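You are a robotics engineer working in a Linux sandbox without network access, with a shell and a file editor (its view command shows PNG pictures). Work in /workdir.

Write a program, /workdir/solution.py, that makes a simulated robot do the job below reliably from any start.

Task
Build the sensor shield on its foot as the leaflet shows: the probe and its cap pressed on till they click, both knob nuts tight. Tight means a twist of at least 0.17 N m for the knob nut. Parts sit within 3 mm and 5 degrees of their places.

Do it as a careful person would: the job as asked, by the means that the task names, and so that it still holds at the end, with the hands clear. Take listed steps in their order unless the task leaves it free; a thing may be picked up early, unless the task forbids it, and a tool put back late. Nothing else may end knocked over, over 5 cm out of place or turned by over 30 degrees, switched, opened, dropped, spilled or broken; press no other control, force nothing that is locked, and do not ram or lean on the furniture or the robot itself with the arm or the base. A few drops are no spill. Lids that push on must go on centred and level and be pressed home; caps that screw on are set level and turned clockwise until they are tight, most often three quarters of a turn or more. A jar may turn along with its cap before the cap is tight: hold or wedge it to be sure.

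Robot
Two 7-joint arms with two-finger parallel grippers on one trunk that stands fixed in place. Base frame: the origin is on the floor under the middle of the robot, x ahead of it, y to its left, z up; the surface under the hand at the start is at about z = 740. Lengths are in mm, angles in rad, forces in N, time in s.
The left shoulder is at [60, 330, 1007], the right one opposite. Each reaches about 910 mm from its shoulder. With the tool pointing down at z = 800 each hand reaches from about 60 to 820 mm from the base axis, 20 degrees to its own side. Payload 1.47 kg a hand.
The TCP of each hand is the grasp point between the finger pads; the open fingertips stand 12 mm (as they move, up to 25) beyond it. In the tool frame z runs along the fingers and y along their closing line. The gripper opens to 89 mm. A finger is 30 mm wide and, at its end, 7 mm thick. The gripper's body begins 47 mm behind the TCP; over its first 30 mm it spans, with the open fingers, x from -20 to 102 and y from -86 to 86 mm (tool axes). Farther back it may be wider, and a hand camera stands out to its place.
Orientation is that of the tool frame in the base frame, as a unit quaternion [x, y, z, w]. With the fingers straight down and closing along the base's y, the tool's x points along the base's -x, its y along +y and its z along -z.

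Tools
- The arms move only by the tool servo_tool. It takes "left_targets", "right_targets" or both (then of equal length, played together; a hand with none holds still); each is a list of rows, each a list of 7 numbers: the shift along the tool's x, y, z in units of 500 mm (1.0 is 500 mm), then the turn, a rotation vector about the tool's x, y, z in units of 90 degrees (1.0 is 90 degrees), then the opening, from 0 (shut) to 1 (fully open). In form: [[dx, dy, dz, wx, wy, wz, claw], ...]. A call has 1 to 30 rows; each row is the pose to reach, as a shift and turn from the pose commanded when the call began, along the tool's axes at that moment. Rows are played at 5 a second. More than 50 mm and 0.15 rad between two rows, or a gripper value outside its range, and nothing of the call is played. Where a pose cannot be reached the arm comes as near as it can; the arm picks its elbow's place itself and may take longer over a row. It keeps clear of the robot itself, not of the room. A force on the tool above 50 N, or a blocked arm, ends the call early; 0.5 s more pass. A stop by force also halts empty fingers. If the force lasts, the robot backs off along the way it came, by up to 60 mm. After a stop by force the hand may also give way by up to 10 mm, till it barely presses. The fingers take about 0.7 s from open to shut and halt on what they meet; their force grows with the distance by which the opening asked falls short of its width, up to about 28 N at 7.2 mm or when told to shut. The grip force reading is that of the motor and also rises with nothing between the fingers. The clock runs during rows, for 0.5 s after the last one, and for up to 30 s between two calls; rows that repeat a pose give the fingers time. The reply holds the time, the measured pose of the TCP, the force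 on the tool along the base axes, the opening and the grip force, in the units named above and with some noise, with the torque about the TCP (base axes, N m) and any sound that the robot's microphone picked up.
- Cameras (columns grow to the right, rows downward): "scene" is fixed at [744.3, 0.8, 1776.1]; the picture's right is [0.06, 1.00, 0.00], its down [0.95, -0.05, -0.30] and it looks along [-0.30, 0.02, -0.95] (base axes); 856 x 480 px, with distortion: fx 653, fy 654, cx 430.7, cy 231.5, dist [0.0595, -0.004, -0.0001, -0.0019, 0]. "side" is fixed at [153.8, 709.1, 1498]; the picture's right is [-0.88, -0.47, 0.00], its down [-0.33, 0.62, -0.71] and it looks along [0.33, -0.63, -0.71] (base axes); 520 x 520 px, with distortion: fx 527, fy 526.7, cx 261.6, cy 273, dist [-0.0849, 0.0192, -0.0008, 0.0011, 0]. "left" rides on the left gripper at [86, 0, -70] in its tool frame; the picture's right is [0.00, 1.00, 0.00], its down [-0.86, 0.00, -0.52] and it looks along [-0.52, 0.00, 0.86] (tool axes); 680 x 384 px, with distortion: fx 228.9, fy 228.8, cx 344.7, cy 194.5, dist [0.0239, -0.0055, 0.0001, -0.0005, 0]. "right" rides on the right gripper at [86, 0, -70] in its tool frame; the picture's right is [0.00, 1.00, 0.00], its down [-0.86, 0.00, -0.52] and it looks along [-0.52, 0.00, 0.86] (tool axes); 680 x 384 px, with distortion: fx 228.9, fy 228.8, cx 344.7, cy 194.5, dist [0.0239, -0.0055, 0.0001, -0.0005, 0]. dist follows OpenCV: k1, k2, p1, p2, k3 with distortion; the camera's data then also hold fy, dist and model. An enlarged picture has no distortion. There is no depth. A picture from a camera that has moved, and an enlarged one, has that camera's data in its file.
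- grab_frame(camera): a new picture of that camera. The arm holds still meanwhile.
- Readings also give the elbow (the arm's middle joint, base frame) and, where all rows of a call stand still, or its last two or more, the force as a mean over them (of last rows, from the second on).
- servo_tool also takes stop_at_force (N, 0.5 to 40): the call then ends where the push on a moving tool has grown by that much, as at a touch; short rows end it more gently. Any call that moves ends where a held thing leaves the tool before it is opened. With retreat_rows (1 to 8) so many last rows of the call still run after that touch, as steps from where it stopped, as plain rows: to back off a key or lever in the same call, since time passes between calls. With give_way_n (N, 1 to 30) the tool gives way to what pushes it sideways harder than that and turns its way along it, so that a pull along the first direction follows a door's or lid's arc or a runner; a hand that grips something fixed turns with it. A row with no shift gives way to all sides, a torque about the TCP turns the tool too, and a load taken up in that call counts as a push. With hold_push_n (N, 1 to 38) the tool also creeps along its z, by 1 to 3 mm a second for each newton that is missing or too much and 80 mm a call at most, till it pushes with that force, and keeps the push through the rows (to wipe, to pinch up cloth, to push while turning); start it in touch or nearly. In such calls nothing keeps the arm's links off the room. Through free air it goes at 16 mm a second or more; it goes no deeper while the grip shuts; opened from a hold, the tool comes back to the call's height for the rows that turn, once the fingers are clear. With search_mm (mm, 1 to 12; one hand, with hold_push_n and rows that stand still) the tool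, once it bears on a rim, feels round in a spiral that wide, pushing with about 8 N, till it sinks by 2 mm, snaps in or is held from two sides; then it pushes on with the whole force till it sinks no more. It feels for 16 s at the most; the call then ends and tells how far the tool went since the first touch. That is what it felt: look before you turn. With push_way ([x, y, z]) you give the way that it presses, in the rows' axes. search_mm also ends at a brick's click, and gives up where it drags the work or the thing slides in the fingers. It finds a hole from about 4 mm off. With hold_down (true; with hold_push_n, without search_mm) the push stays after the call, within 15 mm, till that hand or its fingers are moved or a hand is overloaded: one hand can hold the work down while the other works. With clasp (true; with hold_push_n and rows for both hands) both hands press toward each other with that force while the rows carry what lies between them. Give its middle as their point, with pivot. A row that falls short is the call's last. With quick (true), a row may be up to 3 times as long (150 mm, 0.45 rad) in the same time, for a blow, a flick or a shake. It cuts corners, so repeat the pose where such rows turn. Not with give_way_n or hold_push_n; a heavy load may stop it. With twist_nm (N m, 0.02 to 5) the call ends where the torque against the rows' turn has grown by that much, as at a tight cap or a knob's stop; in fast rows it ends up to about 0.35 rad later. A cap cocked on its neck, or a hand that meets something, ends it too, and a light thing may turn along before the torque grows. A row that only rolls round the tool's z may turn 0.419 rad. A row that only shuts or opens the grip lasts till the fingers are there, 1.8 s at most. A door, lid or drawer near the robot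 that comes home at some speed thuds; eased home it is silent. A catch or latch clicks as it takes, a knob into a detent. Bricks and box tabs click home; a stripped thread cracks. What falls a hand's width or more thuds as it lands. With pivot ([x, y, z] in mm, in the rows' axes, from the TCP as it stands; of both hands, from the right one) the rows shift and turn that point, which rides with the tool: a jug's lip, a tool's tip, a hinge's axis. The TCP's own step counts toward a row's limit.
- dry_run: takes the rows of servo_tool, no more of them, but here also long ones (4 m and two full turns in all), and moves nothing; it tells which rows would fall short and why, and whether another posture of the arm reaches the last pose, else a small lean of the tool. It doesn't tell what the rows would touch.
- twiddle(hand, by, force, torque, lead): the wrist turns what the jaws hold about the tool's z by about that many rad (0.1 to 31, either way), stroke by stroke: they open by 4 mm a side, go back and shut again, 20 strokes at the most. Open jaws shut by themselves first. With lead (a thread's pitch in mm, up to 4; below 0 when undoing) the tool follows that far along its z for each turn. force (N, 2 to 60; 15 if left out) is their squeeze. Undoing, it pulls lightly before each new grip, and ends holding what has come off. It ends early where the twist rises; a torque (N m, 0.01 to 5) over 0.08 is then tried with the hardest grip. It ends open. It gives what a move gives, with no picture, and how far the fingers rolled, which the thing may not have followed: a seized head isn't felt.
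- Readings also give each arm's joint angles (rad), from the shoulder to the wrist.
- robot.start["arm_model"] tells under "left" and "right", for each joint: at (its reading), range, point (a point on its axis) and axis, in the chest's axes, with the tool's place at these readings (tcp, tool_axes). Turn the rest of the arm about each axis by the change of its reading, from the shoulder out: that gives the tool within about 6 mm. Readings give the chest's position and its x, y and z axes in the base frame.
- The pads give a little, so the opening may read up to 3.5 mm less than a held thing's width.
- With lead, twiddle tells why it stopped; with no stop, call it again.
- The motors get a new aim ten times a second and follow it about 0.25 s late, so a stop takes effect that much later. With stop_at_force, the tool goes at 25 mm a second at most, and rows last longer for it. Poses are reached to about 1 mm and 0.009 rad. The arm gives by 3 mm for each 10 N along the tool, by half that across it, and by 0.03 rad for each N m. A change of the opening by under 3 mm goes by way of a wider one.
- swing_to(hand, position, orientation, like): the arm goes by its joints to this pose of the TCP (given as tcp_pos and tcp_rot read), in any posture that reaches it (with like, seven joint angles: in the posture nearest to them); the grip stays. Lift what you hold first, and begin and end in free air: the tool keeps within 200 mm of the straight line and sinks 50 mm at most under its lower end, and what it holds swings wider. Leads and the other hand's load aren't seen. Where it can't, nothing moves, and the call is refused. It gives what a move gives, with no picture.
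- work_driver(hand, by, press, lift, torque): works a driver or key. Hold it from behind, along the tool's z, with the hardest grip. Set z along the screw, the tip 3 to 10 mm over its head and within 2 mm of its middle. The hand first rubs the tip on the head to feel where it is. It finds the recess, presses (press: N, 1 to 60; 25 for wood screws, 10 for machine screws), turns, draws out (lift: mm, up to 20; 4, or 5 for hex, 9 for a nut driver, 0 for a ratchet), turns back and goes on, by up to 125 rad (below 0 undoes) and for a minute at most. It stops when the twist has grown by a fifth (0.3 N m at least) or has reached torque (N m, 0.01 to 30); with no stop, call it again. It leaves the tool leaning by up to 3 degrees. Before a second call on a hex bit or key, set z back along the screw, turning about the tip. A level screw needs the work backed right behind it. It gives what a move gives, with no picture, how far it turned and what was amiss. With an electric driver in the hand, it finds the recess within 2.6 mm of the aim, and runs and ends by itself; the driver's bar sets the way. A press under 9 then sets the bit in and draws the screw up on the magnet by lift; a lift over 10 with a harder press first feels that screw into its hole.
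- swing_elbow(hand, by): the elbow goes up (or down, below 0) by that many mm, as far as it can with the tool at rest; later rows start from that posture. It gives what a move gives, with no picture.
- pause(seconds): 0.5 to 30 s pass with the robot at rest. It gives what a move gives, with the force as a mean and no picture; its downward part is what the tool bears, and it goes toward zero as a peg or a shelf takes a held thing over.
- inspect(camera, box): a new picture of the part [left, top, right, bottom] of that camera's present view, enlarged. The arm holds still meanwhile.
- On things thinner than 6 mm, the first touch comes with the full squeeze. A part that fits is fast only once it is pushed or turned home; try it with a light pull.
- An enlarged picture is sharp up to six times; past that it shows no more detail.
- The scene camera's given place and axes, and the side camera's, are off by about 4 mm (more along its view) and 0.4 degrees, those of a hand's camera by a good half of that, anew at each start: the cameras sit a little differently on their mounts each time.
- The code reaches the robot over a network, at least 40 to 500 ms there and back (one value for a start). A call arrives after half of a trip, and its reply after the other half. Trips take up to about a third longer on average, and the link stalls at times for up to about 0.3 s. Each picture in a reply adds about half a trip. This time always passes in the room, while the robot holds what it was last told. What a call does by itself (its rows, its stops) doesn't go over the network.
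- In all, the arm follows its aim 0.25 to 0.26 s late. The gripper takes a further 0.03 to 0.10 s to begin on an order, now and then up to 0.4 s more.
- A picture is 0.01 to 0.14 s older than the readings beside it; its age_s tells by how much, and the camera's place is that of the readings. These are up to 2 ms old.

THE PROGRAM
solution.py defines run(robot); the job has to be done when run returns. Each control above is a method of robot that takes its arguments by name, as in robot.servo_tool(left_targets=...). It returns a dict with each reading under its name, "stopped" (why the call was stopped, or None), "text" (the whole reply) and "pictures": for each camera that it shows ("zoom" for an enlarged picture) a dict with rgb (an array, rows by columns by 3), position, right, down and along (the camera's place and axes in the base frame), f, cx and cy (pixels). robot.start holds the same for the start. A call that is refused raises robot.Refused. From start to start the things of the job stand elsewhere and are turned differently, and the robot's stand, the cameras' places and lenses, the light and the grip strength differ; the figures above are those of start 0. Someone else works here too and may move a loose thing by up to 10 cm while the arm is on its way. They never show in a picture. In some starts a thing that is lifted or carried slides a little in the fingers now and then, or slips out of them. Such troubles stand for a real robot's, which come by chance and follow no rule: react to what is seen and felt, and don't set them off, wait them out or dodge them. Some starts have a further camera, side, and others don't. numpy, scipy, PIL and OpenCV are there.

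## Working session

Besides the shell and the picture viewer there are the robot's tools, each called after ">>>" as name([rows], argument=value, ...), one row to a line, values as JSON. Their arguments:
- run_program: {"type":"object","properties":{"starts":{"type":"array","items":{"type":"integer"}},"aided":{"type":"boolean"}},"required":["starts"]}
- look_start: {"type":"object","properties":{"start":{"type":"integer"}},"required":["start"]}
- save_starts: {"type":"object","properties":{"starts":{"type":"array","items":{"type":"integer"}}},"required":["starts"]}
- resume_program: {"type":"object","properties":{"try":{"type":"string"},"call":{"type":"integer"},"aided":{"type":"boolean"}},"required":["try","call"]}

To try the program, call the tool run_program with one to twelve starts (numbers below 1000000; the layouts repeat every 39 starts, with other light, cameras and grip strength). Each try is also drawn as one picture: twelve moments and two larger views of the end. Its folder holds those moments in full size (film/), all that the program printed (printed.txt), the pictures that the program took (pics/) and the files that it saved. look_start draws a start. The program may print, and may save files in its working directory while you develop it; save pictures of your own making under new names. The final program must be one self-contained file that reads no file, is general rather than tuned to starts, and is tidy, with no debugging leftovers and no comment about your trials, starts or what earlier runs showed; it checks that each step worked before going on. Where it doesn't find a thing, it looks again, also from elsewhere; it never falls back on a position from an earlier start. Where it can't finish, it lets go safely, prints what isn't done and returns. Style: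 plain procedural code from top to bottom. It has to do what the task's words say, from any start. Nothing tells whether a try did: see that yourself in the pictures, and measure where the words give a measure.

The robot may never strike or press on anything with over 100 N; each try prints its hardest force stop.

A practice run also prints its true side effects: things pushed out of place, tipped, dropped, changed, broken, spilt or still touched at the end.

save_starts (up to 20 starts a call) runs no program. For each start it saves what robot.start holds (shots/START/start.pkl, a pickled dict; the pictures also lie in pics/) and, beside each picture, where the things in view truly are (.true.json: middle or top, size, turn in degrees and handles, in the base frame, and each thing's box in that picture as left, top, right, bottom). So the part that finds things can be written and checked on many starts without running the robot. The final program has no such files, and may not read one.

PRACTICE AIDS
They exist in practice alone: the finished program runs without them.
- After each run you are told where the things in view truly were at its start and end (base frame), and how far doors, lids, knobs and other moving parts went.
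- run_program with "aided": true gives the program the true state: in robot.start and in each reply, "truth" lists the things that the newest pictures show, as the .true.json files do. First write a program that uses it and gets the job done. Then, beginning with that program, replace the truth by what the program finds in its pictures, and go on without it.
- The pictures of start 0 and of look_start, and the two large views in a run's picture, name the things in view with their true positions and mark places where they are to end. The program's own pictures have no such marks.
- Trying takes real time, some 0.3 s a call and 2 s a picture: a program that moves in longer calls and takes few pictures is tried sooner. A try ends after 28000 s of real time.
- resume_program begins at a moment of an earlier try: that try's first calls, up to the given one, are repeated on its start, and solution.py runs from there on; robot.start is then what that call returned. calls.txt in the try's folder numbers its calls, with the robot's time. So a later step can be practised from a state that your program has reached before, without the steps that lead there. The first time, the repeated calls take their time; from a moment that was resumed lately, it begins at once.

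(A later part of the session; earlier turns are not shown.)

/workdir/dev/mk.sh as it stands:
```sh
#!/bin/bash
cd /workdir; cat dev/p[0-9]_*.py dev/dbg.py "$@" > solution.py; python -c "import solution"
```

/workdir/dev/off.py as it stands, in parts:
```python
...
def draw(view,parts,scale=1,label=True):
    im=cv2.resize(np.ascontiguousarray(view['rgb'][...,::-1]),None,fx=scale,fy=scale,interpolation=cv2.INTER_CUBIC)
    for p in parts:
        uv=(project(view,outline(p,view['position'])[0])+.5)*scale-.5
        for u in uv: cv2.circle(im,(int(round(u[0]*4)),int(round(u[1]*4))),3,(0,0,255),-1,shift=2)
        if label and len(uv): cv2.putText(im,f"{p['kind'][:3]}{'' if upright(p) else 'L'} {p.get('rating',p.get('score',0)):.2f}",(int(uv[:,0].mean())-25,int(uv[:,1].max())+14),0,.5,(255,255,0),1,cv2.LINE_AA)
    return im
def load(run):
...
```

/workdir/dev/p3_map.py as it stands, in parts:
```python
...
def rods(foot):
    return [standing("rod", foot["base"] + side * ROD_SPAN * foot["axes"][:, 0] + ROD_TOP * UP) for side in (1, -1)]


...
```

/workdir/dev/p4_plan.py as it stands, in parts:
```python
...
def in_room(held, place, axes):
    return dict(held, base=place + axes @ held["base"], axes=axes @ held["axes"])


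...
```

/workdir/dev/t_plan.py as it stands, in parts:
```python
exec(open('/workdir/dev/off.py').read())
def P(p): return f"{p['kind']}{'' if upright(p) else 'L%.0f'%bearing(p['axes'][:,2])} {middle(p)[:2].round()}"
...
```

>>> run_program(starts=[0,18,21,37], aided=true)

```text
start 0: the program ran to its end; ended at 2185 s after 901 calls; force stops 0; side effects: none; picture: runs/014_start0/film.png
truly, at the start (base frame, mm): shield spacer middle [327.0, -320.0, 748.0], turned 9.0 degrees; shield spacer middle [547.0, 155.0, 759.0], turned 97.0 degrees; louvre ring middle [435.0, 235.0, 763.0], turned -90.0 degrees; shield spacer middle [439.0, -90.0, 759.0], turned 155.0 degrees; shield spacer middle [479.0, -89.0, 759.0], turned -63.0 degrees; louvre ring middle [435.0, 385.0, 763.0], turned -90.0 degrees; shield spacer middle [551.0, -341.0, 746.0], turned -2.0 degrees; shield spacer middle [444.0, 12.0, 759.0], turned 118.0 degrees; louvre ring middle [585.0, 235.0, 763.0], turned -90.0 degrees; shield spacer middle [360.0, -52.0, 759.0], turned -97.0 degrees; shield spacer middle [336.0, 19.0, 748.0], turned -129.0 degrees; louvre ring middle [585.0, 385.0, 763.0], turned -90.0 degrees; shield spacer middle [663.0, -146.0, 759.0], turned -131.0 degrees; shield spacer middle [336.0, -156.0, 748.0], turned -26.0 degrees; shield roof middle [580.0, -100.0, 764.0], turned -90.0 degrees; temperature probe middle [439.0, 90.0, 775.0], turned 111.0 degrees
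truly, at the end (base frame, mm): shield spacer middle [511.0, -99.0, 757.0], turned 129.0 degrees; shield spacer middle [526.0, 112.0, 812.0], turned 75.0 degrees; louvre ring middle [522.0, 75.0, 783.0], turned -94.0 degrees; shield spacer middle [596.0, -35.0, 757.0], turned 169.0 degrees; shield spacer middle [525.0, 112.0, 775.0], turned -21.0 degrees; louvre ring middle [524.0, 74.0, 820.0], turned -94.0 degrees; shield spacer middle [551.0, -341.0, 746.0], turned -2.0 degrees; shield spacer middle [521.0, 38.0, 775.0], turned 108.0 degrees; louvre ring middle [515.0, 78.0, 851.0], turned -106.0 degrees; shield spacer middle [526.0, 111.0, 793.0], turned -56.0 degrees; shield spacer middle [531.0, 152.0, 759.0], turned 98.0 degrees; louvre ring middle [524.0, 75.0, 801.0], turned -93.0 degrees; shield spacer middle [521.0, 38.0, 793.0], turned -107.0 degrees; shield spacer middle [591.0, 63.0, 757.0], turned 21.0 degrees; shield roof middle [447.0, 194.0, 764.0], turned -2.0 degrees; temperature probe middle [523.0, 75.0, 791.0], turned 93.0 degrees
Trying again: the roof does not go over the rod.
Trying again: the roof does not go over the rod.
Trying again: the roof does not go over the rod.
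Trying again: the roof does not go over the rod.
Trying again: the roof does not go over the rod.
Trying again: the roof does not go over the rod.
Trying again: the roof does not go over the rod.
Trying again: the roof does not go over the rod.
Trying again: the roof does not go over the rod.
Trying again: the roof does not go over the rod.
Stopped: the roof does not get to its place.
Not done: the roof, a knob nut, a knob nut.

start 18: the program ran to its end; ended at 389 s after 127 calls; force stops 0; side effects: none; picture: runs/014_start18/film.png
truly, at the start (base frame, mm): shield spacer middle [486.0, 77.0, 759.0], turned 91.0 degrees; shield spacer middle [436.0, -279.0, 748.0], turned 1.0 degrees; louvre ring middle [535.0, 185.0, 763.0], turned -90.0 degrees; shield spacer middle [563.0, -396.0, 748.0], turned 60.0 degrees; shield spacer middle [424.0, -90.0, 748.0], turned -40.0 degrees; louvre ring middle [535.0, 335.0, 763.0], turned -90.0 degrees; shield spacer middle [441.0, 30.0, 748.0], turned -149.0 degrees; shield spacer middle [595.0, -141.0, 759.0], turned -60.0 degrees; louvre ring middle [685.0, 185.0, 763.0], turned -90.0 degrees; shield spacer middle [564.0, -189.0, 759.0], turned -47.0 degrees; shield spacer middle [565.0, -81.0, 759.0], turned -163.0 degrees; louvre ring middle [685.0, 335.0, 763.0], turned -90.0 degrees; shield spacer middle [529.0, -338.0, 759.0], turned -19.0 degrees; shield spacer middle [540.0, -12.0, 759.0], turned 9.0 degrees; shield roof middle [680.0, -150.0, 764.0], turned -90.0 degrees; temperature probe middle [426.0, -134.0, 748.0], turned 90.0 degrees
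truly, at the end (base frame, mm): shield spacer middle [486.0, 77.0, 759.0], turned 91.0 degrees; shield spacer middle [436.0, -279.0, 748.0], turned 1.0 degrees; louvre ring middle [535.0, 185.0, 763.0], turned -90.0 degrees; shield spacer middle [563.0, -396.0, 748.0], turned 60.0 degrees; shield spacer middle [424.0, -90.0, 748.0], turned -40.0 degrees; louvre ring middle [535.0, 335.0, 763.0], turned -90.0 degrees; shield spacer middle [441.0, 30.0, 748.0], turned -149.0 degrees; shield spacer middle [595.0, -141.0, 759.0], turned -60.0 degrees; louvre ring middle [685.0, 185.0, 763.0], turned -90.0 degrees; shield spacer middle [564.0, -189.0, 759.0], turned -47.0 degrees; shield spacer middle [565.0, -81.0, 759.0], turned -163.0 degrees; louvre ring middle [685.0, 335.0, 763.0], turned -90.0 degrees; shield spacer middle [529.0, -338.0, 759.0], turned -19.0 degrees; shield spacer middle [540.0, -12.0, 759.0], turned 9.0 degrees; shield roof middle [680.0, -150.0, 764.0], turned -90.0 degrees; temperature probe middle [426.0, -134.0, 748.0], turned 90.0 degrees
Stopped: no probe is found that a hand can take.
Not done: the probe, the cap, a spacer of level 1, a spacer of level 1, ring 1, a spacer of level 2, a spacer of level 2, ring 2, a spacer of level 3, a spacer of level 3, ring 3, a spacer of level 4, a spacer of level 4, ring 4, a spacer of level 5, a spacer of level 5, the roof, a knob nut, a knob nut.

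start 21: the program ran to its end; ended at 1058 s after 490 calls; force stops 0; side effects: none; picture: runs/014_start21/film.png
truly, at the start (base frame, mm): shield spacer middle [445.0, -446.0, 748.0], turned 124.0 degrees; shield spacer middle [421.0, -215.0, 759.0], turned -120.0 degrees; louvre ring middle [378.0, 112.0, 763.0], turned 179.0 degrees; shield spacer middle [281.0, -33.0, 748.0], turned -165.0 degrees; shield spacer middle [611.0, -15.0, 759.0], turned -151.0 degrees; louvre ring middle [385.0, 285.0, 763.0], turned -90.0 degrees; shield spacer middle [363.0, -195.0, 759.0], turned 104.0 degrees; shield spacer middle [333.0, 23.0, 759.0], turned -129.0 degrees; louvre ring middle [535.0, 135.0, 763.0], turned -90.0 degrees; shield spacer middle [395.0, -43.0, 759.0], turned -31.0 degrees; shield spacer middle [360.0, -424.0, 759.0], turned -74.0 degrees; louvre ring middle [535.0, 285.0, 763.0], turned -90.0 degrees; shield spacer middle [398.0, -96.0, 759.0], turned 10.0 degrees; shield spacer middle [310.0, -439.0, 748.0], turned 86.0 degrees; shield roof middle [520.0, -172.0, 764.0], turned -180.0 degrees; temperature probe middle [308.0, -235.0, 775.0], turned 104.0 degrees
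truly, at the end (base frame, mm): shield spacer middle [479.0, -55.0, 830.0], turned 126.0 degrees; shield spacer middle [474.0, 18.0, 793.0], turned -148.0 degrees; louvre ring middle [476.0, -19.0, 838.0], turned 94.0 degrees; shield spacer middle [479.0, -55.0, 812.0], turned -147.0 degrees; shield spacer middle [479.0, -55.0, 793.0], turned -117.0 degrees; louvre ring middle [477.0, -19.0, 820.0], turned -87.0 degrees; shield spacer middle [475.0, 18.0, 812.0], turned 90.0 degrees; shield spacer middle [475.0, 18.0, 849.0], turned -156.0 degrees; louvre ring middle [476.0, -19.0, 783.0], turned -87.0 degrees; shield spacer middle [479.0, -56.0, 775.0], turned -7.0 degrees; shield spacer middle [475.0, 18.0, 830.0], turned -65.0 degrees; louvre ring middle [477.0, -18.0, 801.0], turned -87.0 degrees; shield spacer middle [474.0, 19.0, 775.0], turned 9.0 degrees; shield spacer middle [479.0, -55.0, 849.0], turned 90.0 degrees; shield roof middle [477.0, -18.0, 858.0], turned -86.0 degrees; temperature probe middle [477.0, -19.0, 791.0], turned 91.0 degrees
Trying again: the spacer is not between the fingers.
The sensor shield is built.

start 37: the program ran to its end; ended at 1006 s after 473 calls; force stops 0; side effects: none; picture: runs/014_start37/film.png
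truly, at the start (base frame, mm): shield spacer middle [759.0, 117.0, 759.0], turned 35.0 degrees; shield spacer middle [725.0, -218.0, 759.0], turned 51.0 degrees; louvre ring middle [535.0, 335.0, 763.0], turned -90.0 degrees; shield spacer middle [504.0, 228.0, 759.0], turned -14.0 degrees; shield spacer middle [711.0, 252.0, 759.0], turned 97.0 degrees; louvre ring middle [535.0, 485.0, 763.0], turned -90.0 degrees; shield spacer middle [589.0, -239.0, 748.0], turned -55.0 degrees; shield spacer middle [439.0, -155.0, 748.0], turned 124.0 degrees; louvre ring middle [685.0, 335.0, 763.0], turned -90.0 degrees; shield spacer middle [590.0, 57.0, 759.0], turned -97.0 degrees; shield spacer middle [538.0, 137.0, 759.0], turned -152.0 degrees; louvre ring middle [685.0, 485.0, 763.0], turned -90.0 degrees; shield spacer middle [533.0, 56.0, 759.0], turned -19.0 degrees; shield spacer middle [439.0, 69.0, 748.0], turned 157.0 degrees; shield roof middle [680.0, 0.0, 764.0], turned -90.0 degrees; temperature probe middle [531.0, 14.0, 775.0], turned -123.0 degrees
truly, at the end (base frame, mm): shield spacer middle [597.0, 170.0, 793.0], turned 61.0 degrees; shield spacer middle [597.0, 169.0, 830.0], turned 123.0 degrees; louvre ring middle [620.0, 199.0, 838.0], turned -127.0 degrees; shield spacer middle [640.0, 228.0, 849.0], turned -37.0 degrees; shield spacer middle [597.0, 169.0, 775.0], turned 55.0 degrees; louvre ring middle [619.0, 200.0, 802.0], turned -127.0 degrees; shield spacer middle [597.0, 170.0, 849.0], turned -97.0 degrees; shield spacer middle [641.0, 228.0, 830.0], turned 176.0 degrees; louvre ring middle [619.0, 199.0, 783.0], turned -127.0 degrees; shield spacer middle [641.0, 229.0, 793.0], turned -114.0 degrees; shield spacer middle [642.0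, 228.0, 775.0], turned -160.0 degrees; louvre ring middle [618.0, 198.0, 820.0], turned -126.0 degrees; shield spacer middle [641.0, 228.0, 812.0], turned -43.0 degrees; shield spacer middle [597.0, 169.0, 812.0], turned 45.0 degrees; shield roof middle [619.0, 200.0, 858.0], turned -128.0 degrees; temperature probe middle [619.0, 199.0, 791.0], turned -115.0 degrees
The sensor shield is built.
```

```bash
cd /workdir; grep -v "^settle" runs/014_start37/o.txt | cut -c1-330 | sed -n '1,32p'; echo ...; grep -v "^settle" runs/014_start37/o.txt | cut -c1-420 | tail -42
```

```text
calibrate t73 c26 v11 left 6 mount [-0.54  0.14  0.02 -1.61 -1.54  1.2 ] foot [629.68 171.19 751.38] 90.03
calibrate t95 c35 v15 right 4 mount [ 0.59  1.58  2.17  1.87 -0.12  0.25] foot [629.21 169.76 749.83] 89.99
take_stock t95 c35 v15 19: cap [547.9  97.7 764.5] 0.59 | nut [592.8 -14.7 760. ] 0.52 | nut [ 656.1 -267.7  749. ] 0.51 | probe [530.3  14.6 775. ] 0.30 | ring [534.7 485.7 763. ] 0.45 | ring [684.5 485.9 763. ] 0.44 | ring [684.5 335.7 763. ] 0.44 | ring [534.4 336.4 763. ] 0.42 | roof [679.9   0.1 764.2] 0.43 | spacer [ 438.5
get_bearings t95 c35 v15 checkpoint 0 built 1 real 195
look_closely t131 c38 v16 probe [530.3  14.6 775. ] 0.30 -> probe [531.1  15.  775. ] 0.34 n19
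line_up t131 c38 v16 left probe [531.1  15.  775. ] 0.34 way [30  0  0 10] -> press yaw 75 tilt 0 cost 1.3
pick_up t140 c43 v16 w 16.0 held [ 0.5  0.  36.7]
   > feel_in<press_on<put [154.3, 54] [629.2 171.2 803. ] F [1.9, 0.4, -0.4] T [0.01, 0.08, 0.0] w 16.0 stopped in row 5 (left hand): it sank and bears again, or is held from two sides; the commanded pose is now the measured one {'the left tool went since the first touch': [-0.7, 0.6, -6.5], 'heard': 'snap'}
   > press_on<put<do_step [155.5, 55] [629.2 171.2 803. ] F [0.0, 0.7, -0.5] T [0.01, 0.07, -0.02] w 16.0 stopped in row 1 (left hand): the force on the tool changed by as much as was asked; the commanded pose now lies on the row's line, as far a {}
press_on t156 c55 v17 off [-0.5 -0.3 -0.7] F [0.0, 0.7, -0.5] w 16.0
do_step t158 c58 v18 checkpoint 1 built 2 real 250

look_closely t163 c62 v19 cap [547.9  97.7 764.5] 0.59 -> cap [548.2  97.3 764.5] 0.49 n18
line_up t163 c62 v19 left cap [548.2  97.3 764.5] 0.49 way [30  0  0 10] -> press yaw 45 tilt 0 cost 1.2
pick_up t172 c68 v19 w 18.4 held [-0.3  0.  35.7]
   > feel_in<press_on<put [187.9, 79] [629.8 171.6 828.5] F [0.3, -0.3, -0.2] T [-0.01, -0.02, -0.03] w 18.4 stopped in row 5 (left hand): it sank and bears again, or is held from two sides; the commanded pose is now the measured one {'the left tool went since the first touch': [0.1, 0.6, -0.8], 'heard': 'snap'}
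   > press_on<put<do_step [189.1, 80] [629.8 171.6 828.5] F [0.1, 1.3, 0.0] T [0.05, -0.05, -0.05] w 18.4 stopped in row 1 (left hand): the force on the tool changed by as much as was asked; the commanded pose now lies on the row's line, as far a {}
press_on t189 c80 v20 off [ 0.3  0.2 -1.2] F [0.1, 1.3, 0.0] w 18.4
do_step t192 c83 v21 checkpoint 2 built 3 real 294

look_closely t203 c87 v22 spacer [537.8 138.1 759. ] 0.57 -> spacer [537.9 137.9 759. ] 0.59 n17
line_up t203 c87 v22 left spacer [537.9 137.9 759. ] 0.59 way [30  0  0 10] -> thread yaw 60 tilt 0 cost 2.9
pick_up t212 c92 v22 w 13.8 held [-0.2 -0.  28.5]
   > lower<thread_on<put [219.6, 99] [629.8 207.8 895.9] F [-0.9, 0.6, -0.6] T [0.02, -0.01, -0.03] w 13.8 stopped in row 1 (left hand): the force on the tool changed by as much as was asked; the commanded pose now lies on the row's line, as far a {}
   > feel_in<thread_on<put [226.7, 100] [628.5 207.7 822.3] F [0.0, 0.1, -0.1] T [0.04, -0.02, 0.03] w 13.8 stopped in row 5 (left hand): it sank and bears again, or is held from two sides; the commanded pose is now the measured one {'the left tool went since the first touch': [-1.0, -0.3, -73.4]}
thread_on t228 c101 v23 off [-0.3 -0.6 29. ] F [-0.3, -0.4, -0.5] w 13.8
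do_step t230 c104 v24 checkpoint 3 built 4 real 353

look_closely t245 c108 v25 spacer [710.5 252.8 759. ] 0.55 -> spacer [710.8 253.1 759. ] 0.61 n16
line_up t245 c108 v25 left spacer [710.8 253.1 759. ] 0.61 way [60  0  0 10] -> thread yaw 60 tilt 0 cost 2.9
pick_up t254 c113 v25 w 14.0 held [-0.1  0.  29.3]
thread_on t264 c120 v26 off [ 0.2 -0.3 28.4] F [-1.0, 0.6, -0.4] w 14.0
...
do_step t638 c361 v60 checkpoint 15 built 16 real 962

look_closely t645 c365 v61 spacer [ 588.6 -237.9  748. ] 0.44 -> spacer [ 589.1 -237.7  748. ] 0.50 n4
line_up t645 c365 v61 left spacer [ 589.1 -237.7  748. ] 0.50 way [90 20  0 10] -> thread yaw 90 tilt 20 cost 4.3
pick_up t656 c371 v61 w 13.5 held [-13.5  -0.   29. ]
thread_on t666 c376 v62 off [-0.4 -0.7  1.9] F [0.5, 1.5, 0.7] w 13.5
do_step t668 c379 v63 checkpoint 16 built 17 real 1004

look_closely t674 c383 v64 roof [679.9   0.1 764.2] 0.43 -> roof [679.8   1.4 764.2] 0.40 n3
line_up t674 c383 v64 left roof [679.8   1.4 764.2] 0.40 way [90.  0.  0. 10.] -> thread yaw 90 tilt 0 cost 1.8
pick_up t686 c390 v64 w 15.8 held [ 1.1  0.  40.7]
thread_on t696 c398 v65 off [-0.5  0.4  1.1] F [-0.1, 0.4, 1.5] w 15.8
do_step t699 c401 v66 checkpoint 17 built 18 real 1056

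look_closely t703 c404 v67 nut [592.4 -13.7 760. ] 0.47 -> nut [593.  -13.6 760. ] 0.30 n2
line_up t703 c404 v67 left nut [593.  -13.6 760. ] 0.30 way [30  0  0 10] -> screw yaw 60 tilt 0 cost 1.8
pick_up t712 c409 v67 w 21.5 held [ 0.1  0.  31.6]
   > lower<screw_on<put [720.7, 416] [629.9 208.3 897.4] F [0.8, 0.3, 0.3] T [0.01, 0.0, -0.05] w 21.5 stopped in row 1 (left hand): the force on the tool changed by as much as was asked; the commanded pose now lies on the row's line, as far a {}
   > feel_in<screw_on<put [731.1, 417] [626.5 219.2 898. ] F [-3.0, -7.7, 11.1] T [-0.34, 0.08, -0.02] w 21.1  {'the left tool went since the first touch': [-3.4, 11.1, 0.4]}
   > screw_on<put<do_step [800.9, 418] [641.1 228.7 895.4] F [0.3, 0.0, 0.8] T [0.0, -0.01, 0.0] w 32.8  {'fingers rolled': 19.722, 'strokes': 7}
      ['fingers rolled: 19.722', 'strokes: 7']
   > screw_on<put<do_step [869.0, 420] [641.3 228.9 891.7] F [0.7, -0.2, 0.0] T [0.01, 0.0, 0.01] w 34.7  {'fingers rolled': 19.373, 'strokes': 7}
      ['fingers rolled: 19.373', 'strokes: 7']
   > screw_on<put<do_step [900.7, 422] [640.6 228.9 891.9] F [0.7, -0.2, 0.0] T [0.01, -0.03, 0.01] w 34.7 the twist at the wrist rose to the torque asked for {'fingers rolled': 3.019, 'strokes': 4}
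      ['fingers rolled: 3.019', 'strokes: 4', 'stopped: the twist at the wrist rose to the torque asked for']
screw_on t901 c423 v71 off [10.3 21.1  3.1] F [0.7, -0.2, 0.0] w 34.7
do_step t903 c426 v72 checkpoint 18 built 19 real 1809

look_closely t913 c429 v73 nut [ 656.1 -267.7  749. ] 0.51 -> nut [ 656.8 -268.1  749. ] 0.20 n1
line_up t913 c429 v73 right nut [ 656.8 -268.1  749. ] 0.20 way [180  10   0  10] -> rest yaw 180 tilt 10 cost 2.7
pick_up t923 c435 v73 w 22.0 held [-8.1 -0.  33.1]
set_down t932 c443 v74 off [0.6 0.4 0. ] F [-0.3, 0.5, 3.4] w 22.0
look_closely t942 c449 v75 nut [605.   5. 760.] 0.00 -> nut [604.7   4.6 760. ] 0.20 n1
line_up t942 c449 v75 left nut [604.7   4.6 760. ] 0.20 way [ 0  0  0 10] -> screw yaw -0 tilt 0 cost 1.7
pick_up t952 c456 v75 w 21.7 held [-0.1 -0.  32. ]
   > feel_in<screw_on<put [974.5, 465] [631.2 122.7 866.6] F [0.2, -1.1, 1.9] T [0.03, -0.01, 0.01] w 21.7 stopped in row 5 (left hand): it sank and bears again, or is held from two sides; the commanded pose is now the measured one {'the left tool went since the first touch': [0.9, -9.5, -11.7]}
   > screw_on<put<do_step [996.8, 466] [629.2 124.  872. ] F [0.1, 0.1, -0.5] T [0.02, 0.02, 0.05] w 0.0 the grip shut on nothing {'fingers rolled': 0.0, 'strokes': 0}
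      ['fingers rolled: 0.0', 'strokes: 0', 'stopped: the grip shut on nothing']
screw_on t997 c467 v77 off [ -0.6  -9.4 -16.1] F [0.1, 0.1, -0.5] w 0.0
do_step t1000 c470 v78 checkpoint 19 built 20 real 2156

real 2162 sim [1005.5, 473]
```

View /workdir/runs/014_start37/film.png

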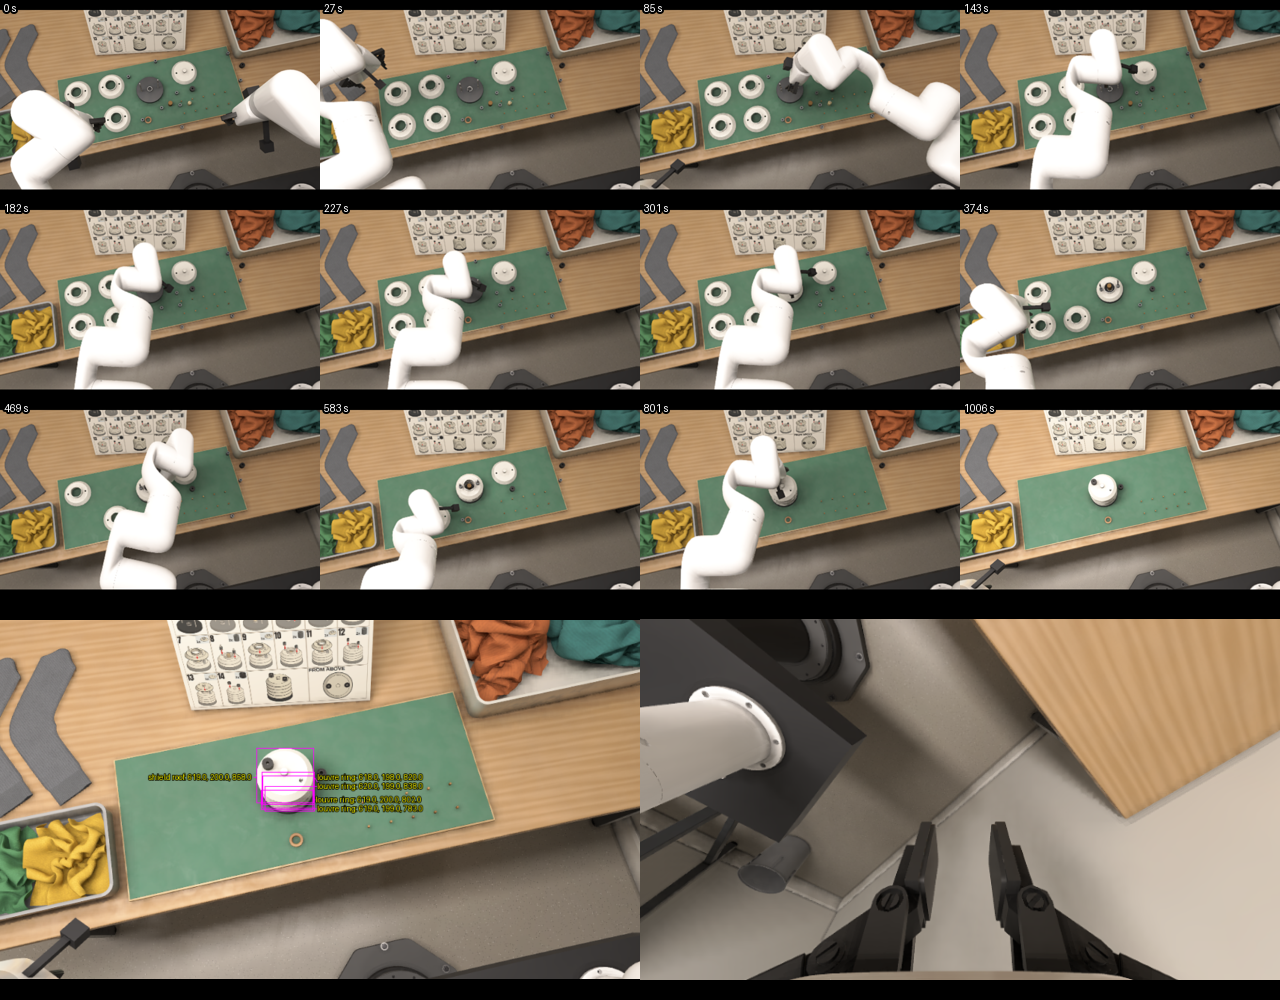

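```bash
cd /workdir; f(){ sed -e 's/; the commanded pose[^{]*//' -e 's/stopped in row [0-9]* ([a-z]* hand): //' -e 's/the force on the tool changed by as much as was asked/FORCE/' -e 's/the [a-z]* tool went since the first touch/went/'; }; grep -v "^settle" runs/014_start21/o.txt | f | cut -c1-250 | tail -28; echo; grep -B3 -A4 TROUBLE runs/014_start21/o.txt | f | cut -c1-250; grep -h "^settle" runs/014_start21/o.txt | awk '{print $NF}' | sort | uniq -c; grep "^settle" runs/014_start21/o.txt | sed -n 1,16p
```

```text
   > feel_in<thread_on<put [784.6, 426] [478.  -32.  885.2] F [-0.1, 2.0, -0.1] T [0.01, 0.01, 0.04] w 15.8 it sank and bears again, or is held from two sides{'went': [-1.6, -2.5, 0.4]}
thread_on t786 c427 v74 off [-0.6 -1.   1.8] F [0.3, 2.0, 1.2] w 15.8
do_step t788 c430 v75 checkpoint 17 built 18 real 1331

look_closely t796 c434 v76 nut [ 651.7 -298.2  749. ] 0.49 -> nut [ 650.6 -298.   749. ] 0.37 n5
line_up t796 c434 v76 right nut [ 650.6 -298.   749. ] 0.37 way [180   0   0  10] -> screw yaw 180 tilt 0 cost 1.9
pick_up t808 c442 v76 w 21.7 held [-0.1  0.  33.1]
   > lower<screw_on<put [820.5, 451] [479.    6.1 899.5] F [0.5, -0.1, 0.5] T [-0.01, 0.04, 0.02] w 21.7 FORCE{}
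   > feel_in<screw_on<put [836.9, 452] [473.3  16.9 897.1] F [3.3, -9.1, 9.4] T [-0.53, -0.11, 0.02] w 21.2  {'went': [-5.8, 10.4, -2.2]}
   > screw_on<put<do_step [897.0, 453] [475.5  18.1 895.4] F [-0.3, -0.5, 0.3] T [-0.02, 0.0, -0.01] w 32.5  {'fingers rolled': 17.802, 'strokes': 7}
      ['fingers rolled: 17.802', 'strokes: 7']
   > screw_on<put<do_step [967.0, 455] [475.6  18.1 893. ] F [0.3, -0.4, 0.0] T [-0.02, -0.01, -0.04] w 32.5  {'fingers rolled': 18.85, 'strokes': 7}
      ['fingers rolled: 18.85', 'strokes: 7']
   > screw_on<put<do_step [991.0, 457] [475.4  18.8 892.9] F [0.1, -0.6, 0.2] T [0.04, -0.03, 0.01] w 32.5 the twist at the wrist rose to the torque asked for {'fingers rolled': 2.182, 'strokes': 3}
      ['fingers rolled: 2.182', 'strokes: 3', 'stopped: the twist at the wrist rose to the torque asked for']
screw_on t991 c458 v80 off [-4.7 12.4  2.6] F [0.1, -0.6, 0.2] w 32.5
do_step t994 c461 v81 checkpoint 18 built 19 real 2008

look_closely t998 c464 v82 nut [ 308.5 -199.5  760. ] 0.53 -> nut [ 308.4 -198.4  760. ] 0.31 n4
line_up t998 c464 v82 right nut [ 308.4 -198.4  760. ] 0.31 way [60  0  0 10] -> screw yaw 60 tilt 0 cost 1.9
pick_up t1008 c470 v82 w 22.9 held [ 0.1  0.  31.9]
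   > feel_in<screw_on<put [1028.5, 482] [472.2 -76.8 884.8] F [0.5, -0.2, 1.1] T [-0.02, 0.01, -0.01] w 22.9 it sank and bears again, or is held from two sides{'went': [-8.0, -8.9, -5.8]}
   > screw_on<put<do_step [1049.9, 483] [472.9 -75.9 883.7] F [-0.2, 0.0, 1.0] T [0.02, -0.03, 0.05] w 0.0 the grip shut on nothing {'heard': 'thud', 'fingers rolled': 0.0, 'strokes': 0}
      ['heard: thud', 'fingers rolled: 0.0', 'strokes: 0', 'stopped: the grip shut on nothing']
screw_on t1050 c484 v84 off [-6.6 -8.2 -4.8] F [-0.2, 0.0, 1.0] w 0.0
do_step t1053 c487 v85 checkpoint 19 built 20 real 2168

real 2173 sim [1057.6, 490]

line_up t243 c102 v27 right spacer [ 359.6 -424.7  759. ] 0.58 way [ 0  0  0 10] -> thread yaw 60 tilt 0 cost 3.1
settle t248 c104 v27  [ 0.4 -0.6 -0.1] [ 2.  0. -6.] n1
settle t250 c105 v27  [ 0.5  0.2 -0.1] [ 2.  2. -4.] n0
 TROUBLE in pick_up [251.2, 106] the spacer is not between the fingers
take_stock t278 c123 v33 17: nut [ 308.5 -199.5  760. ] 0.53 | nut [ 651.7 -298.2  749. ] 0.49 | ring [533.9 283.9 763. ] 0.48 | ring [377.1 110.6 763. ] 0.45 | ring [533.9 133.5 763. ] 0.44 | ring [384.  283.9 763. ] 0.45 | roof [ 519.3 -173.3  764.
look_closely t312 c126 v34 spacer [394.4 -44.1 759. ] 0.45 -> spacer [394.3 -43.7 759. ] 0.58 n17
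line_up t312 c126 v34 left spacer [394.3 -43.7 759. ] 0.58 way [30  0  0 10] -> thread yaw 60 tilt 0 cost 3.0
settle t318 c129 v34  [-0.3 -0.4 -0.3] [-5.  5.  0.] n2
     14 n0
     23 n1
     10 n2
      4 n3
      1 n4
      6 n5
settle t129 c45 v18  [-0.3 -0.6 -0.3] [-0. -3.  1.] n3
settle t130 c46 v18  [-0.6 -0.5  0.5] [-2. -1. -2.] n0
settle t141 c54 v19  [-0.2  0.1 -0.1] [ 2. -8. -5.] n1
settle t159 c64 v21  [-0.6 -0.3  0.4] [2. 1. 2.] n0
settle t161 c65 v21  [ 0.2 -0.   0.4] [2. 1. 2.] n0
settle t171 c73 v22  [-0.  -0.   0.2] [ 2. -0.  1.] n1
settle t204 c84 v24  [0.3 0.2 0.7] [-2. -1. -2.] n1
settle t206 c86 v24  [0.2 0.2 0.6] [-2. -1. -2.] n1
settle t217 c94 v25  [-0.1 -0.2 -0.4] [-1. -2.  0.] n1
settle t248 c104 v27  [ 0.4 -0.6 -0.1] [ 2.  0. -6.] n1
settle t250 c105 v27  [ 0.5  0.2 -0.1] [ 2.  2. -4.] n0
settle t318 c129 v34  [-0.3 -0.4 -0.3] [-5.  5.  0.] n2
settle t320 c130 v34  [-0.2 -0.1 -0.7] [-5.  5.  0.] n0
settle t333 c142 v35  [-0.4  0.8 -0.1] [-3. -4. -9.] n5
settle t350 c153 v37  [-0.4 -0.1  0.3] [0. 0. 1.] n2
settle t352 c154 v37  [-0.1 -0.2 -0.2] [-0.  3.  1.] n0
```

```bash
cd /workdir; f(){ sed -e 's/; the commanded pose[^{]*//' -e 's/stopped in row [0-9]* ([a-z]* hand): //' -e 's/the force on the tool changed by as much as was asked/FORCE/' -e 's/the [a-z]* tool went since the first touch/went/'; }; grep -v "^settle\|^look_cl\|^do_step\|^$" runs/014_start0/o.txt | f | cut -c1-200 | sed -n 1,90p
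```

```text
calibrate t63 c26 v11 left 6 mount [-0.15  1.33  1.72  1.7   3.21 -1.45] foot [528.84  70.89 751.23] 89.91
calibrate t85 c39 v17 right 6 mount [ 0.88 -0.39 -1.01  2.9   5.45 -0.24] foot [530.31  68.95 749.7 ] 90.12
take_stock t85 c39 v17 19: cap [331.1 219.8 753.5] 0.53 | nut [ 683.6 -233.7  749. ] 0.52 | nutL93 [ 384.4 -360.2  751.6] 0.34 | probe [437.9  90.9 775. ] 0.32 | ring [583.9 386.2 763. ] 0.50 | ring [
get_bearings t85 c39 v17 checkpoint 0 built 1 real 184
line_up t117 c41 v18 right probe [437.8  90.7 775. ] 0.38 way [315   0   0  10] -> press yaw -60 tilt 0 cost 1.2
pick_up t124 c46 v18 w 16.1 held [ 0.1 -0.  36.3]
   > feel_in<press_on<put [132.6, 52] [528.8  70.3 803.1] F [-0.3, 0.0, 1.3] T [0.01, 0.04, 0.01] w 16.1 it sank and bears again, or is held from two sides{'went': [-0.5, -0.6, -6.4], 'heard': 'snap'}
   > press_on<put<do_step [133.6, 53] [528.8  70.3 803.1] F [0.1, 0.3, 0.2] T [-0.02, -0.03, -0.02] w 16.1 FORCE{}
press_on t134 c53 v19 off [-0.2 -0.2 -0.2] F [0.1, 0.3, 0.2] w 16.1
line_up t141 c60 v21 right cap [330.7 218.1 753.5] 0.50 way [270   0   0  10] -> press yaw -135 tilt 0 cost 1.3
pick_up t147 c64 v21 w 18.9 held [ 0.2  0.  36.6]
   > feel_in<press_on<put [163.5, 75] [528.6  70.9 829.4] F [0.0, 0.1, 0.4] T [0.04, 0.04, 0.01] w 18.6 it sank and bears again, or is held from two sides{'went': [-0.4, 0.1, -1.2], 'heard': 'snap'}
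   > press_on<put<do_step [164.5, 76] [528.9  71.2 830.4] F [-0.5, -0.4, 1.8] T [0.0, 0.01, 0.0] w 18.6 FORCE{'heard': 'pop'}
press_on t164 c76 v22 off [ 0.4  0.3 -0.2] F [-0.5, -0.4, 1.8] w 18.6
line_up t187 c83 v24 right spacer [477.1 -88.3 759. ] 0.64 way [180   0   0  10] -> thread yaw -120 tilt 0 cost 3.1
pick_up t197 c90 v24 w 13.2 held [ 0.5  0.  27.5]
thread_on t208 c96 v25 off [ 0.6 -0.2 29.6] F [0.3, -0.7, 0.4] w 13.2
line_up t227 c103 v27 right spacer [442.5  12.6 759. ] 0.61 way [225   0   0  10] -> thread yaw -120 tilt 0 cost 3.0
pick_up t234 c107 v27 w 13.2 held [ 0.1 -0.  28. ]
thread_on t247 c118 v28 off [-0.  -0.6 29.4] F [-0.5, 0.4, -0.3] w 13.2
line_up t255 c125 v30 right ring [433.5 235.5 763. ] 0.48 way [270.   0.   0.  10.] -> thread yaw -90 tilt 0 cost 2.5
pick_up t263 c129 v30 w 49.8 held [ 0.  -0.  38.6]
thread_on t277 c140 v31 off [-0.6 -0.3  1.8] F [-0.8, 0.0, 0.9] w 49.8
line_up t290 c147 v33 right spacer [358.3 -51.3 759. ] 0.62 way [195   0   0  10] -> thread yaw -120 tilt 0 cost 2.2
pick_up t296 c151 v33 w 12.7 held [ 0.5 -0.  28.6]
thread_on t307 c157 v34 off [ 0.3  0.2 12.3] F [0.2, 0.1, -0.4] w 12.7
line_up t321 c164 v36 right spacer [ 662.1 -144.9  759. ] 0.61 way [30  0  0 10] -> thread yaw 60 tilt 0 cost 2.0
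pick_up t328 c168 v36 w 12.8 held [ 0.  -0.  28.2]
thread_on t336 c174 v37 off [-0.1 -0.4 12.2] F [-0.1, 0.4, -0.4] w 12.8
line_up t349 c181 v39 left ring [583.7 386.  763. ] 0.41 way [90.  0.  0. 10.] -> thread yaw 90 tilt 0 cost 2.5
pick_up t357 c185 v39 w 50.1 held [-0.4  0.  39. ]
thread_on t371 c196 v40 off [-0.1  0.3  0.7] F [-0.8, -0.2, 0.4] w 50.1
line_up t380 c203 v42 left spacer [545.8 156.5 759. ] 0.61 way [90  0  0 10] -> thread yaw 75 tilt 0 cost 1.8
pick_up t387 c207 v42 w 14.0 held [-0.3  0.  27.7]
   > lower<thread_on<put [392.4, 213] [529.1 107.5 894.1] F [-0.8, 0.7, -0.2] T [-0.03, -0.02, 0.01] w 14.0 FORCE{}
   > feel_in<thread_on<put [411.8, 214] [520.3 112.8 839.2] F [1.9, -3.1, 9.6] T [-0.17, -0.1, 0.02] w 14.0  {'went': [-9.2, 5.0, -0.6]}
thread_on t413 c215 v43 off [-8.   4.7  8.4] F [2.5, -5.5, 9.1] w 14.0
line_up t422 c222 v45 left spacer [ 326.  -319.2  748. ] 0.58 way [ 0  0  0 10] -> thread yaw 0 tilt 0 cost 2.0
pick_up t430 c226 v45 w 13.7 held [ 0.5 -0.  28. ]
   > lower<thread_on<put [436.9, 232] [529.2  34.  896.1] F [-0.5, -0.7, 0.0] T [0.0, 0.03, 0.0] w 13.7 FORCE{}
   > feel_in<thread_on<put [449.1, 233] [521.4  17.7 889.8] F [-1.4, 0.1, 0.3] T [0.0, 0.03, -0.01] w 13.0  {'went': [-7.8, -16.3, -6.2]}
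   > lower<thread_on<put [450.9, 234] [520.8  17.  871.1] F [-0.4, 1.0, 0.8] T [0.0, -0.02, 0.04] w 13.0 FORCE{}
thread_on t451 c234 v46 off [ -8.6 -16.9  40.1] F [-0.4, 1.0, 0.8] w 13.0
line_up t458 c240 v48 left ring [433.8 386.1 763. ] 0.42 way [90.  0.  0. 10.] -> thread yaw 90 tilt 0 cost 2.6
pick_up t466 c245 v48 w 49.9 held [ 0.2 -0.  38.9]
   > lower<thread_on<put [474.6, 253] [529.   71.1 895.1] F [-0.1, 0.8, 0.8] T [-0.06, -0.01, -0.02] w 49.9 FORCE{}
   > feel_in<thread_on<put [491.8, 254] [530.3  68.7 892.7] F [-1.1, 0.0, 5.1] T [0.3, 0.07, -0.36] w 49.9  {'went': [1.2, -2.2, -2.4]}
   > lower<thread_on<put [492.9, 255] [530.1  68.9 893.1] F [-1.4, -1.0, 0.7] T [0.01, 0.05, 0.01] w 49.9 FORCE{}
   > feel_in<thread_on<put [511.1, 256] [525.8  62.7 844.1] F [-0.5, 0.9, 1.2] T [0.06, 0.0, -0.01] w 49.9 it sank and bears again, or is held from two sides{'went': [-4.3, -6.4, -49.2]}
thread_on t512 c257 v49 off [-2.6 -6.9 -0.2] F [-0.3, 0.1, -1.1] w 49.9
line_up t522 c264 v51 left spacer [437.9 -88.8 759. ] 0.62 way [120   0   4  10] -> thread yaw 120 tilt 0 cost 2.4
pick_up t529 c268 v51 w 13.6 held [ 4.   0.  28.3]
   > lower<thread_on<put [536.3, 276] [527.7 110.9 895.7] F [0.1, 0.2, 0.1] T [-0.01, 0.01, 0.01] w 13.6 FORCE{}
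   > feel_in<thread_on<put [545.0, 277] [527.2 120.9 893.6] F [-3.3, 3.9, 9.6] T [-0.04, 0.07, -0.02] w 13.3  {'went': [-0.6, 10.0, -2.0]}
   > lower<thread_on<put [546.0, 278] [527.2 120.5 893.8] F [0.0, 1.6, 1.7] T [0.03, 0.05, 0.0] w 13.3 FORCE{}
   > feel_in<thread_on<put [555.2, 279] [522.2 115.7 848.4] F [0.2, 0.4, 0.4] T [0.02, -0.03, 0.04] w 13.3 it sank and bears again, or is held from two sides{'went': [-5.1, -3.9, -45.2]}
thread_on t556 c280 v52 off [-4.6  3.9  7.4] F [-0.4, -0.6, -0.3] w 13.3
line_up t565 c287 v54 left spacer [ 335.1 -155.2  748. ] 0.57 way [ 0 10 -4 10] -> thread yaw 90 tilt 10 cost 2.8
pick_up t572 c291 v54 w 13.4 held [-11.    0.   28.6]
   > lower<thread_on<put [584.2, 302] [528.5  28.2 899.1] F [0.5, 0.1, 0.5] T [0.04, 0.03, 0.01] w 13.4 FORCE{}
   > feel_in<thread_on<put [590.1, 303] [533.9  34.2 894.3] F [0.3, -0.2, 0.8] T [-0.04, 0.03, -0.03] w 13.4 it sank and bears again, or is held from two sides{'went': [5.1, 6.3, -5.0]}
   > lower<thread_on<put [591.2, 304] [533.9  34.4 894.3] F [-0.5, -0.4, -0.5] T [-0.01, 0.01, -0.02] w 13.4 FORCE{}
   > feel_in<thread_on<put [600.0, 305] [526.4  30.4 857.3] F [0.1, 0.6, 0.9] T [-0.01, -0.02, 0.0] w 13.4 it sank and bears again, or is held from two sides{'went': [-7.3, -4.0, -37.1]}
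   > lower<thread_on<put [601.1, 306] [526.7  30.4 857.3] F [-0.2, 0.1, 1.2] T [0.02, 0.05, -0.04] w 13.4 FORCE{}
thread_on t601 c306 v55 off [-2.2  2.5  6.2] F [-0.2, 0.1, 1.2] w 13.4
line_up t607 c313 v57 left ring [583.7 236.1 763. ] 0.42 way [90.  0.  0. 10.] -> thread yaw 90 tilt 0 cost 2.5
pick_up t615 c319 v57 w 50.2 held [ 0.4  0.  39.1]
   > lower<thread_on<put [625.4, 330] [529.1  70.8 895.9] F [0.3, 0.1, 0.6] T [0.02, -0.02, 0.03] w 50.2 FORCE{}
   > feel_in<thread_on<put [633.8, 331] [520.6  68.2 895.1] F [-1.6, -6.3, 8.5] T [-0.03, -0.03, -0.04] w 50.2  {'went': [-8.3, -2.2, -0.8]}
   > lower<thread_on<put [634.8, 332] [521.1  68.9 894.9] F [0.5, 0.9, 0.3] T [0.03, 0.0, -0.01] w 50.2 FORCE{}
   > feel_in<thread_on<put [652.0, 333] [524.9  63.5 892.2] F [0.8, 6.4, 5.5] T [-0.06, 0.03, 0.02] w 50.2  {'went': [4.0, -5.0, -3.0]}
   > lower<thread_on<put [653.1, 334] [525.   64.5 892.1] F [0.3, 2.5, 1.9] T [-0.08, 0.02, 0.02] w 50.2 FORCE{}
   > feel_in<thread_on<put [667.7, 335] [516.3  69.1 890.6] F [6.3, -6.6, 4.8] T [-0.33, -0.25, -0.16] w 50.2  {'went': [-8.6, 4.6, -1.5]}
thread_on t668 c335 v58 off [-11.2  -4.8  26.6] F [6.3, -6.6, 4.8] w 50.2
line_up t676 c342 v60 left spacer [335.2  19.8 748. ] 0.55 way [ 0  0 -8 10] -> thread yaw 0 tilt 0 cost 2.9
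pick_up t684 c347 v60 w 14.1 held [-8.1  0.  28.2]
   > lower<thread_on<put [694.6, 356] [521.7 107.7 891.9] F [3.1, -1.2, -1.3] T [-0.04, -0.1, -0.01] w 14.1 FORCE{}
   > feel_in<thread_on<put [712.8, 357] [521.8 114.4 879.9] F [-0.8, -0.3, 8.2] T [-0.11, 0.06, 0.04] w 14.1  {'went': [0.3, 6.5, -2.0]}
   > lower<thread_on<put [713.9, 358] [521.8 114.4 880.4] F [-0.1, 0.1, 3.6] T [-0.03, 0.03, 0.0] w 14.1 FORCE{}
thread_on t714 c358 v61 off [ 0.9  6.2 13.2] F [-0.1, 0.1, 3.6] w 14.1
line_up t726 c365 v63 left spacerL112 [483.3 153.2 758. ] 0.50 way [292. -10.   0.  10.] -> thread yaw -105 tilt 80 cost 2.8
pick_up t732 c369 v63 w 13.2 held [-2.8  0.  23. ]
   > bring_over<put<do_step [738.9, 374] [524.8  13.  891.7] F [-0.9, 0.2, 1.0] T [0.03, -0.02, -0.01] w 13.2 FORCE{}
   > settle<bring_over<put [740.0, 375] [524.7  13.  891.6] F [0.5, -0.4, 1.1] T [0.02, 0.0, 0.01] w 13.2 FORCE{}
   > lower<thread_on<put [741.1, 376] [524.5  12.9 891.7] F [-0.6, 0.2, 1.4] T [0.03, -0.04, 0.0] w 12.9 FORCE{}
   > feel_in<thread_on<put [758.3, 377] [528.4   4.4 886.3] F [7.2, -6.4, 7.4] T [0.06, -0.05, -0.18] w 12.9  {'went': [3.9, -8.2, -5.4]}
   > lower<thread_on<put [759.4, 378] [528.3   4.1 886.5] F [0.9, -1.4, 2.0] T [0.03, 0.01, -0.01] w 12.9 FORCE{}
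   > feel_in<thread_on<put [765.1, 379] [530.7  -0.7 880.4] F [0.5, -1.0, 1.5] T [0.01, 0.01, 0.01] w 12.9 it sank and bears again, or is held from two sides{'went': [2.4, -4.8, -5.7]}
   > lower<thread_on<put [766.2, 380] [530.5  -1.9 878.4] F [1.8, -3.2, 0.8] T [-0.02, -0.03, -0.03] w 12.9 FORCE{}
   > feel_in<thread_on<put [775.0, 381] [530.6  -5.7 861.5] F [1.0, -2.5, 0.7] T [0.04, -0.03, 0.02] w 12.9  {'went': [0.3, -3.8, -16.8]}
```

```bash
cd /workdir; cat > dev/t1.py <<'EOF'
exec(open('/workdir/dev/off.py').read())
run=sys.argv[1];V=load(run);ims=[]
sel=[i for i,v in enumerate(V) if v['tag']==sys.argv[2]][int(sys.argv[3]):int(sys.argv[4])]
print(V[sel[0]]['truth'][:1] if V[sel[0]]['truth'] else None)
for i in sel:
    v=V[i];ps=rods(v['built'][0])
    if v['held']: ps.append(in_room(v['held'],*v['tool']))
    im=draw(v,ps,1,False);cv2.putText(im,str(i),(5,20),0,.7,(0,255,255),2);ims.append(cv2.resize(im,None,fx=.62,fy=.62,interpolation=cv2.INTER_AREA))
print(V[sel[0]]['rgb'].shape)
import inspect;print(inspect.signature(mont))
h,w=ims[0].shape[:2];ims=[cv2.resize(i,(w,h)) for i in ims]+[np.zeros((h,w,3),np.uint8)]*(-len(ims)%3)
cv2.imwrite('m.png',np.vstack([np.hstack(ims[i:i+3]) for i in range(0,len(ims),3)]))
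EOF
python dev/t1.py runs/014_start37 look_in_hand 0 12
```

```text
[{'name': 'shield spacer', 'centre': [759.0, 117.0, 759.0], 'size': [14.0, 14.0, 16.0], 'yaw': 35.0, 'tilt': 0, 'foot_top_z': [751.0, 767.0]}]
(385, 680, 3)
(ims, cols, out, scale=1)
```

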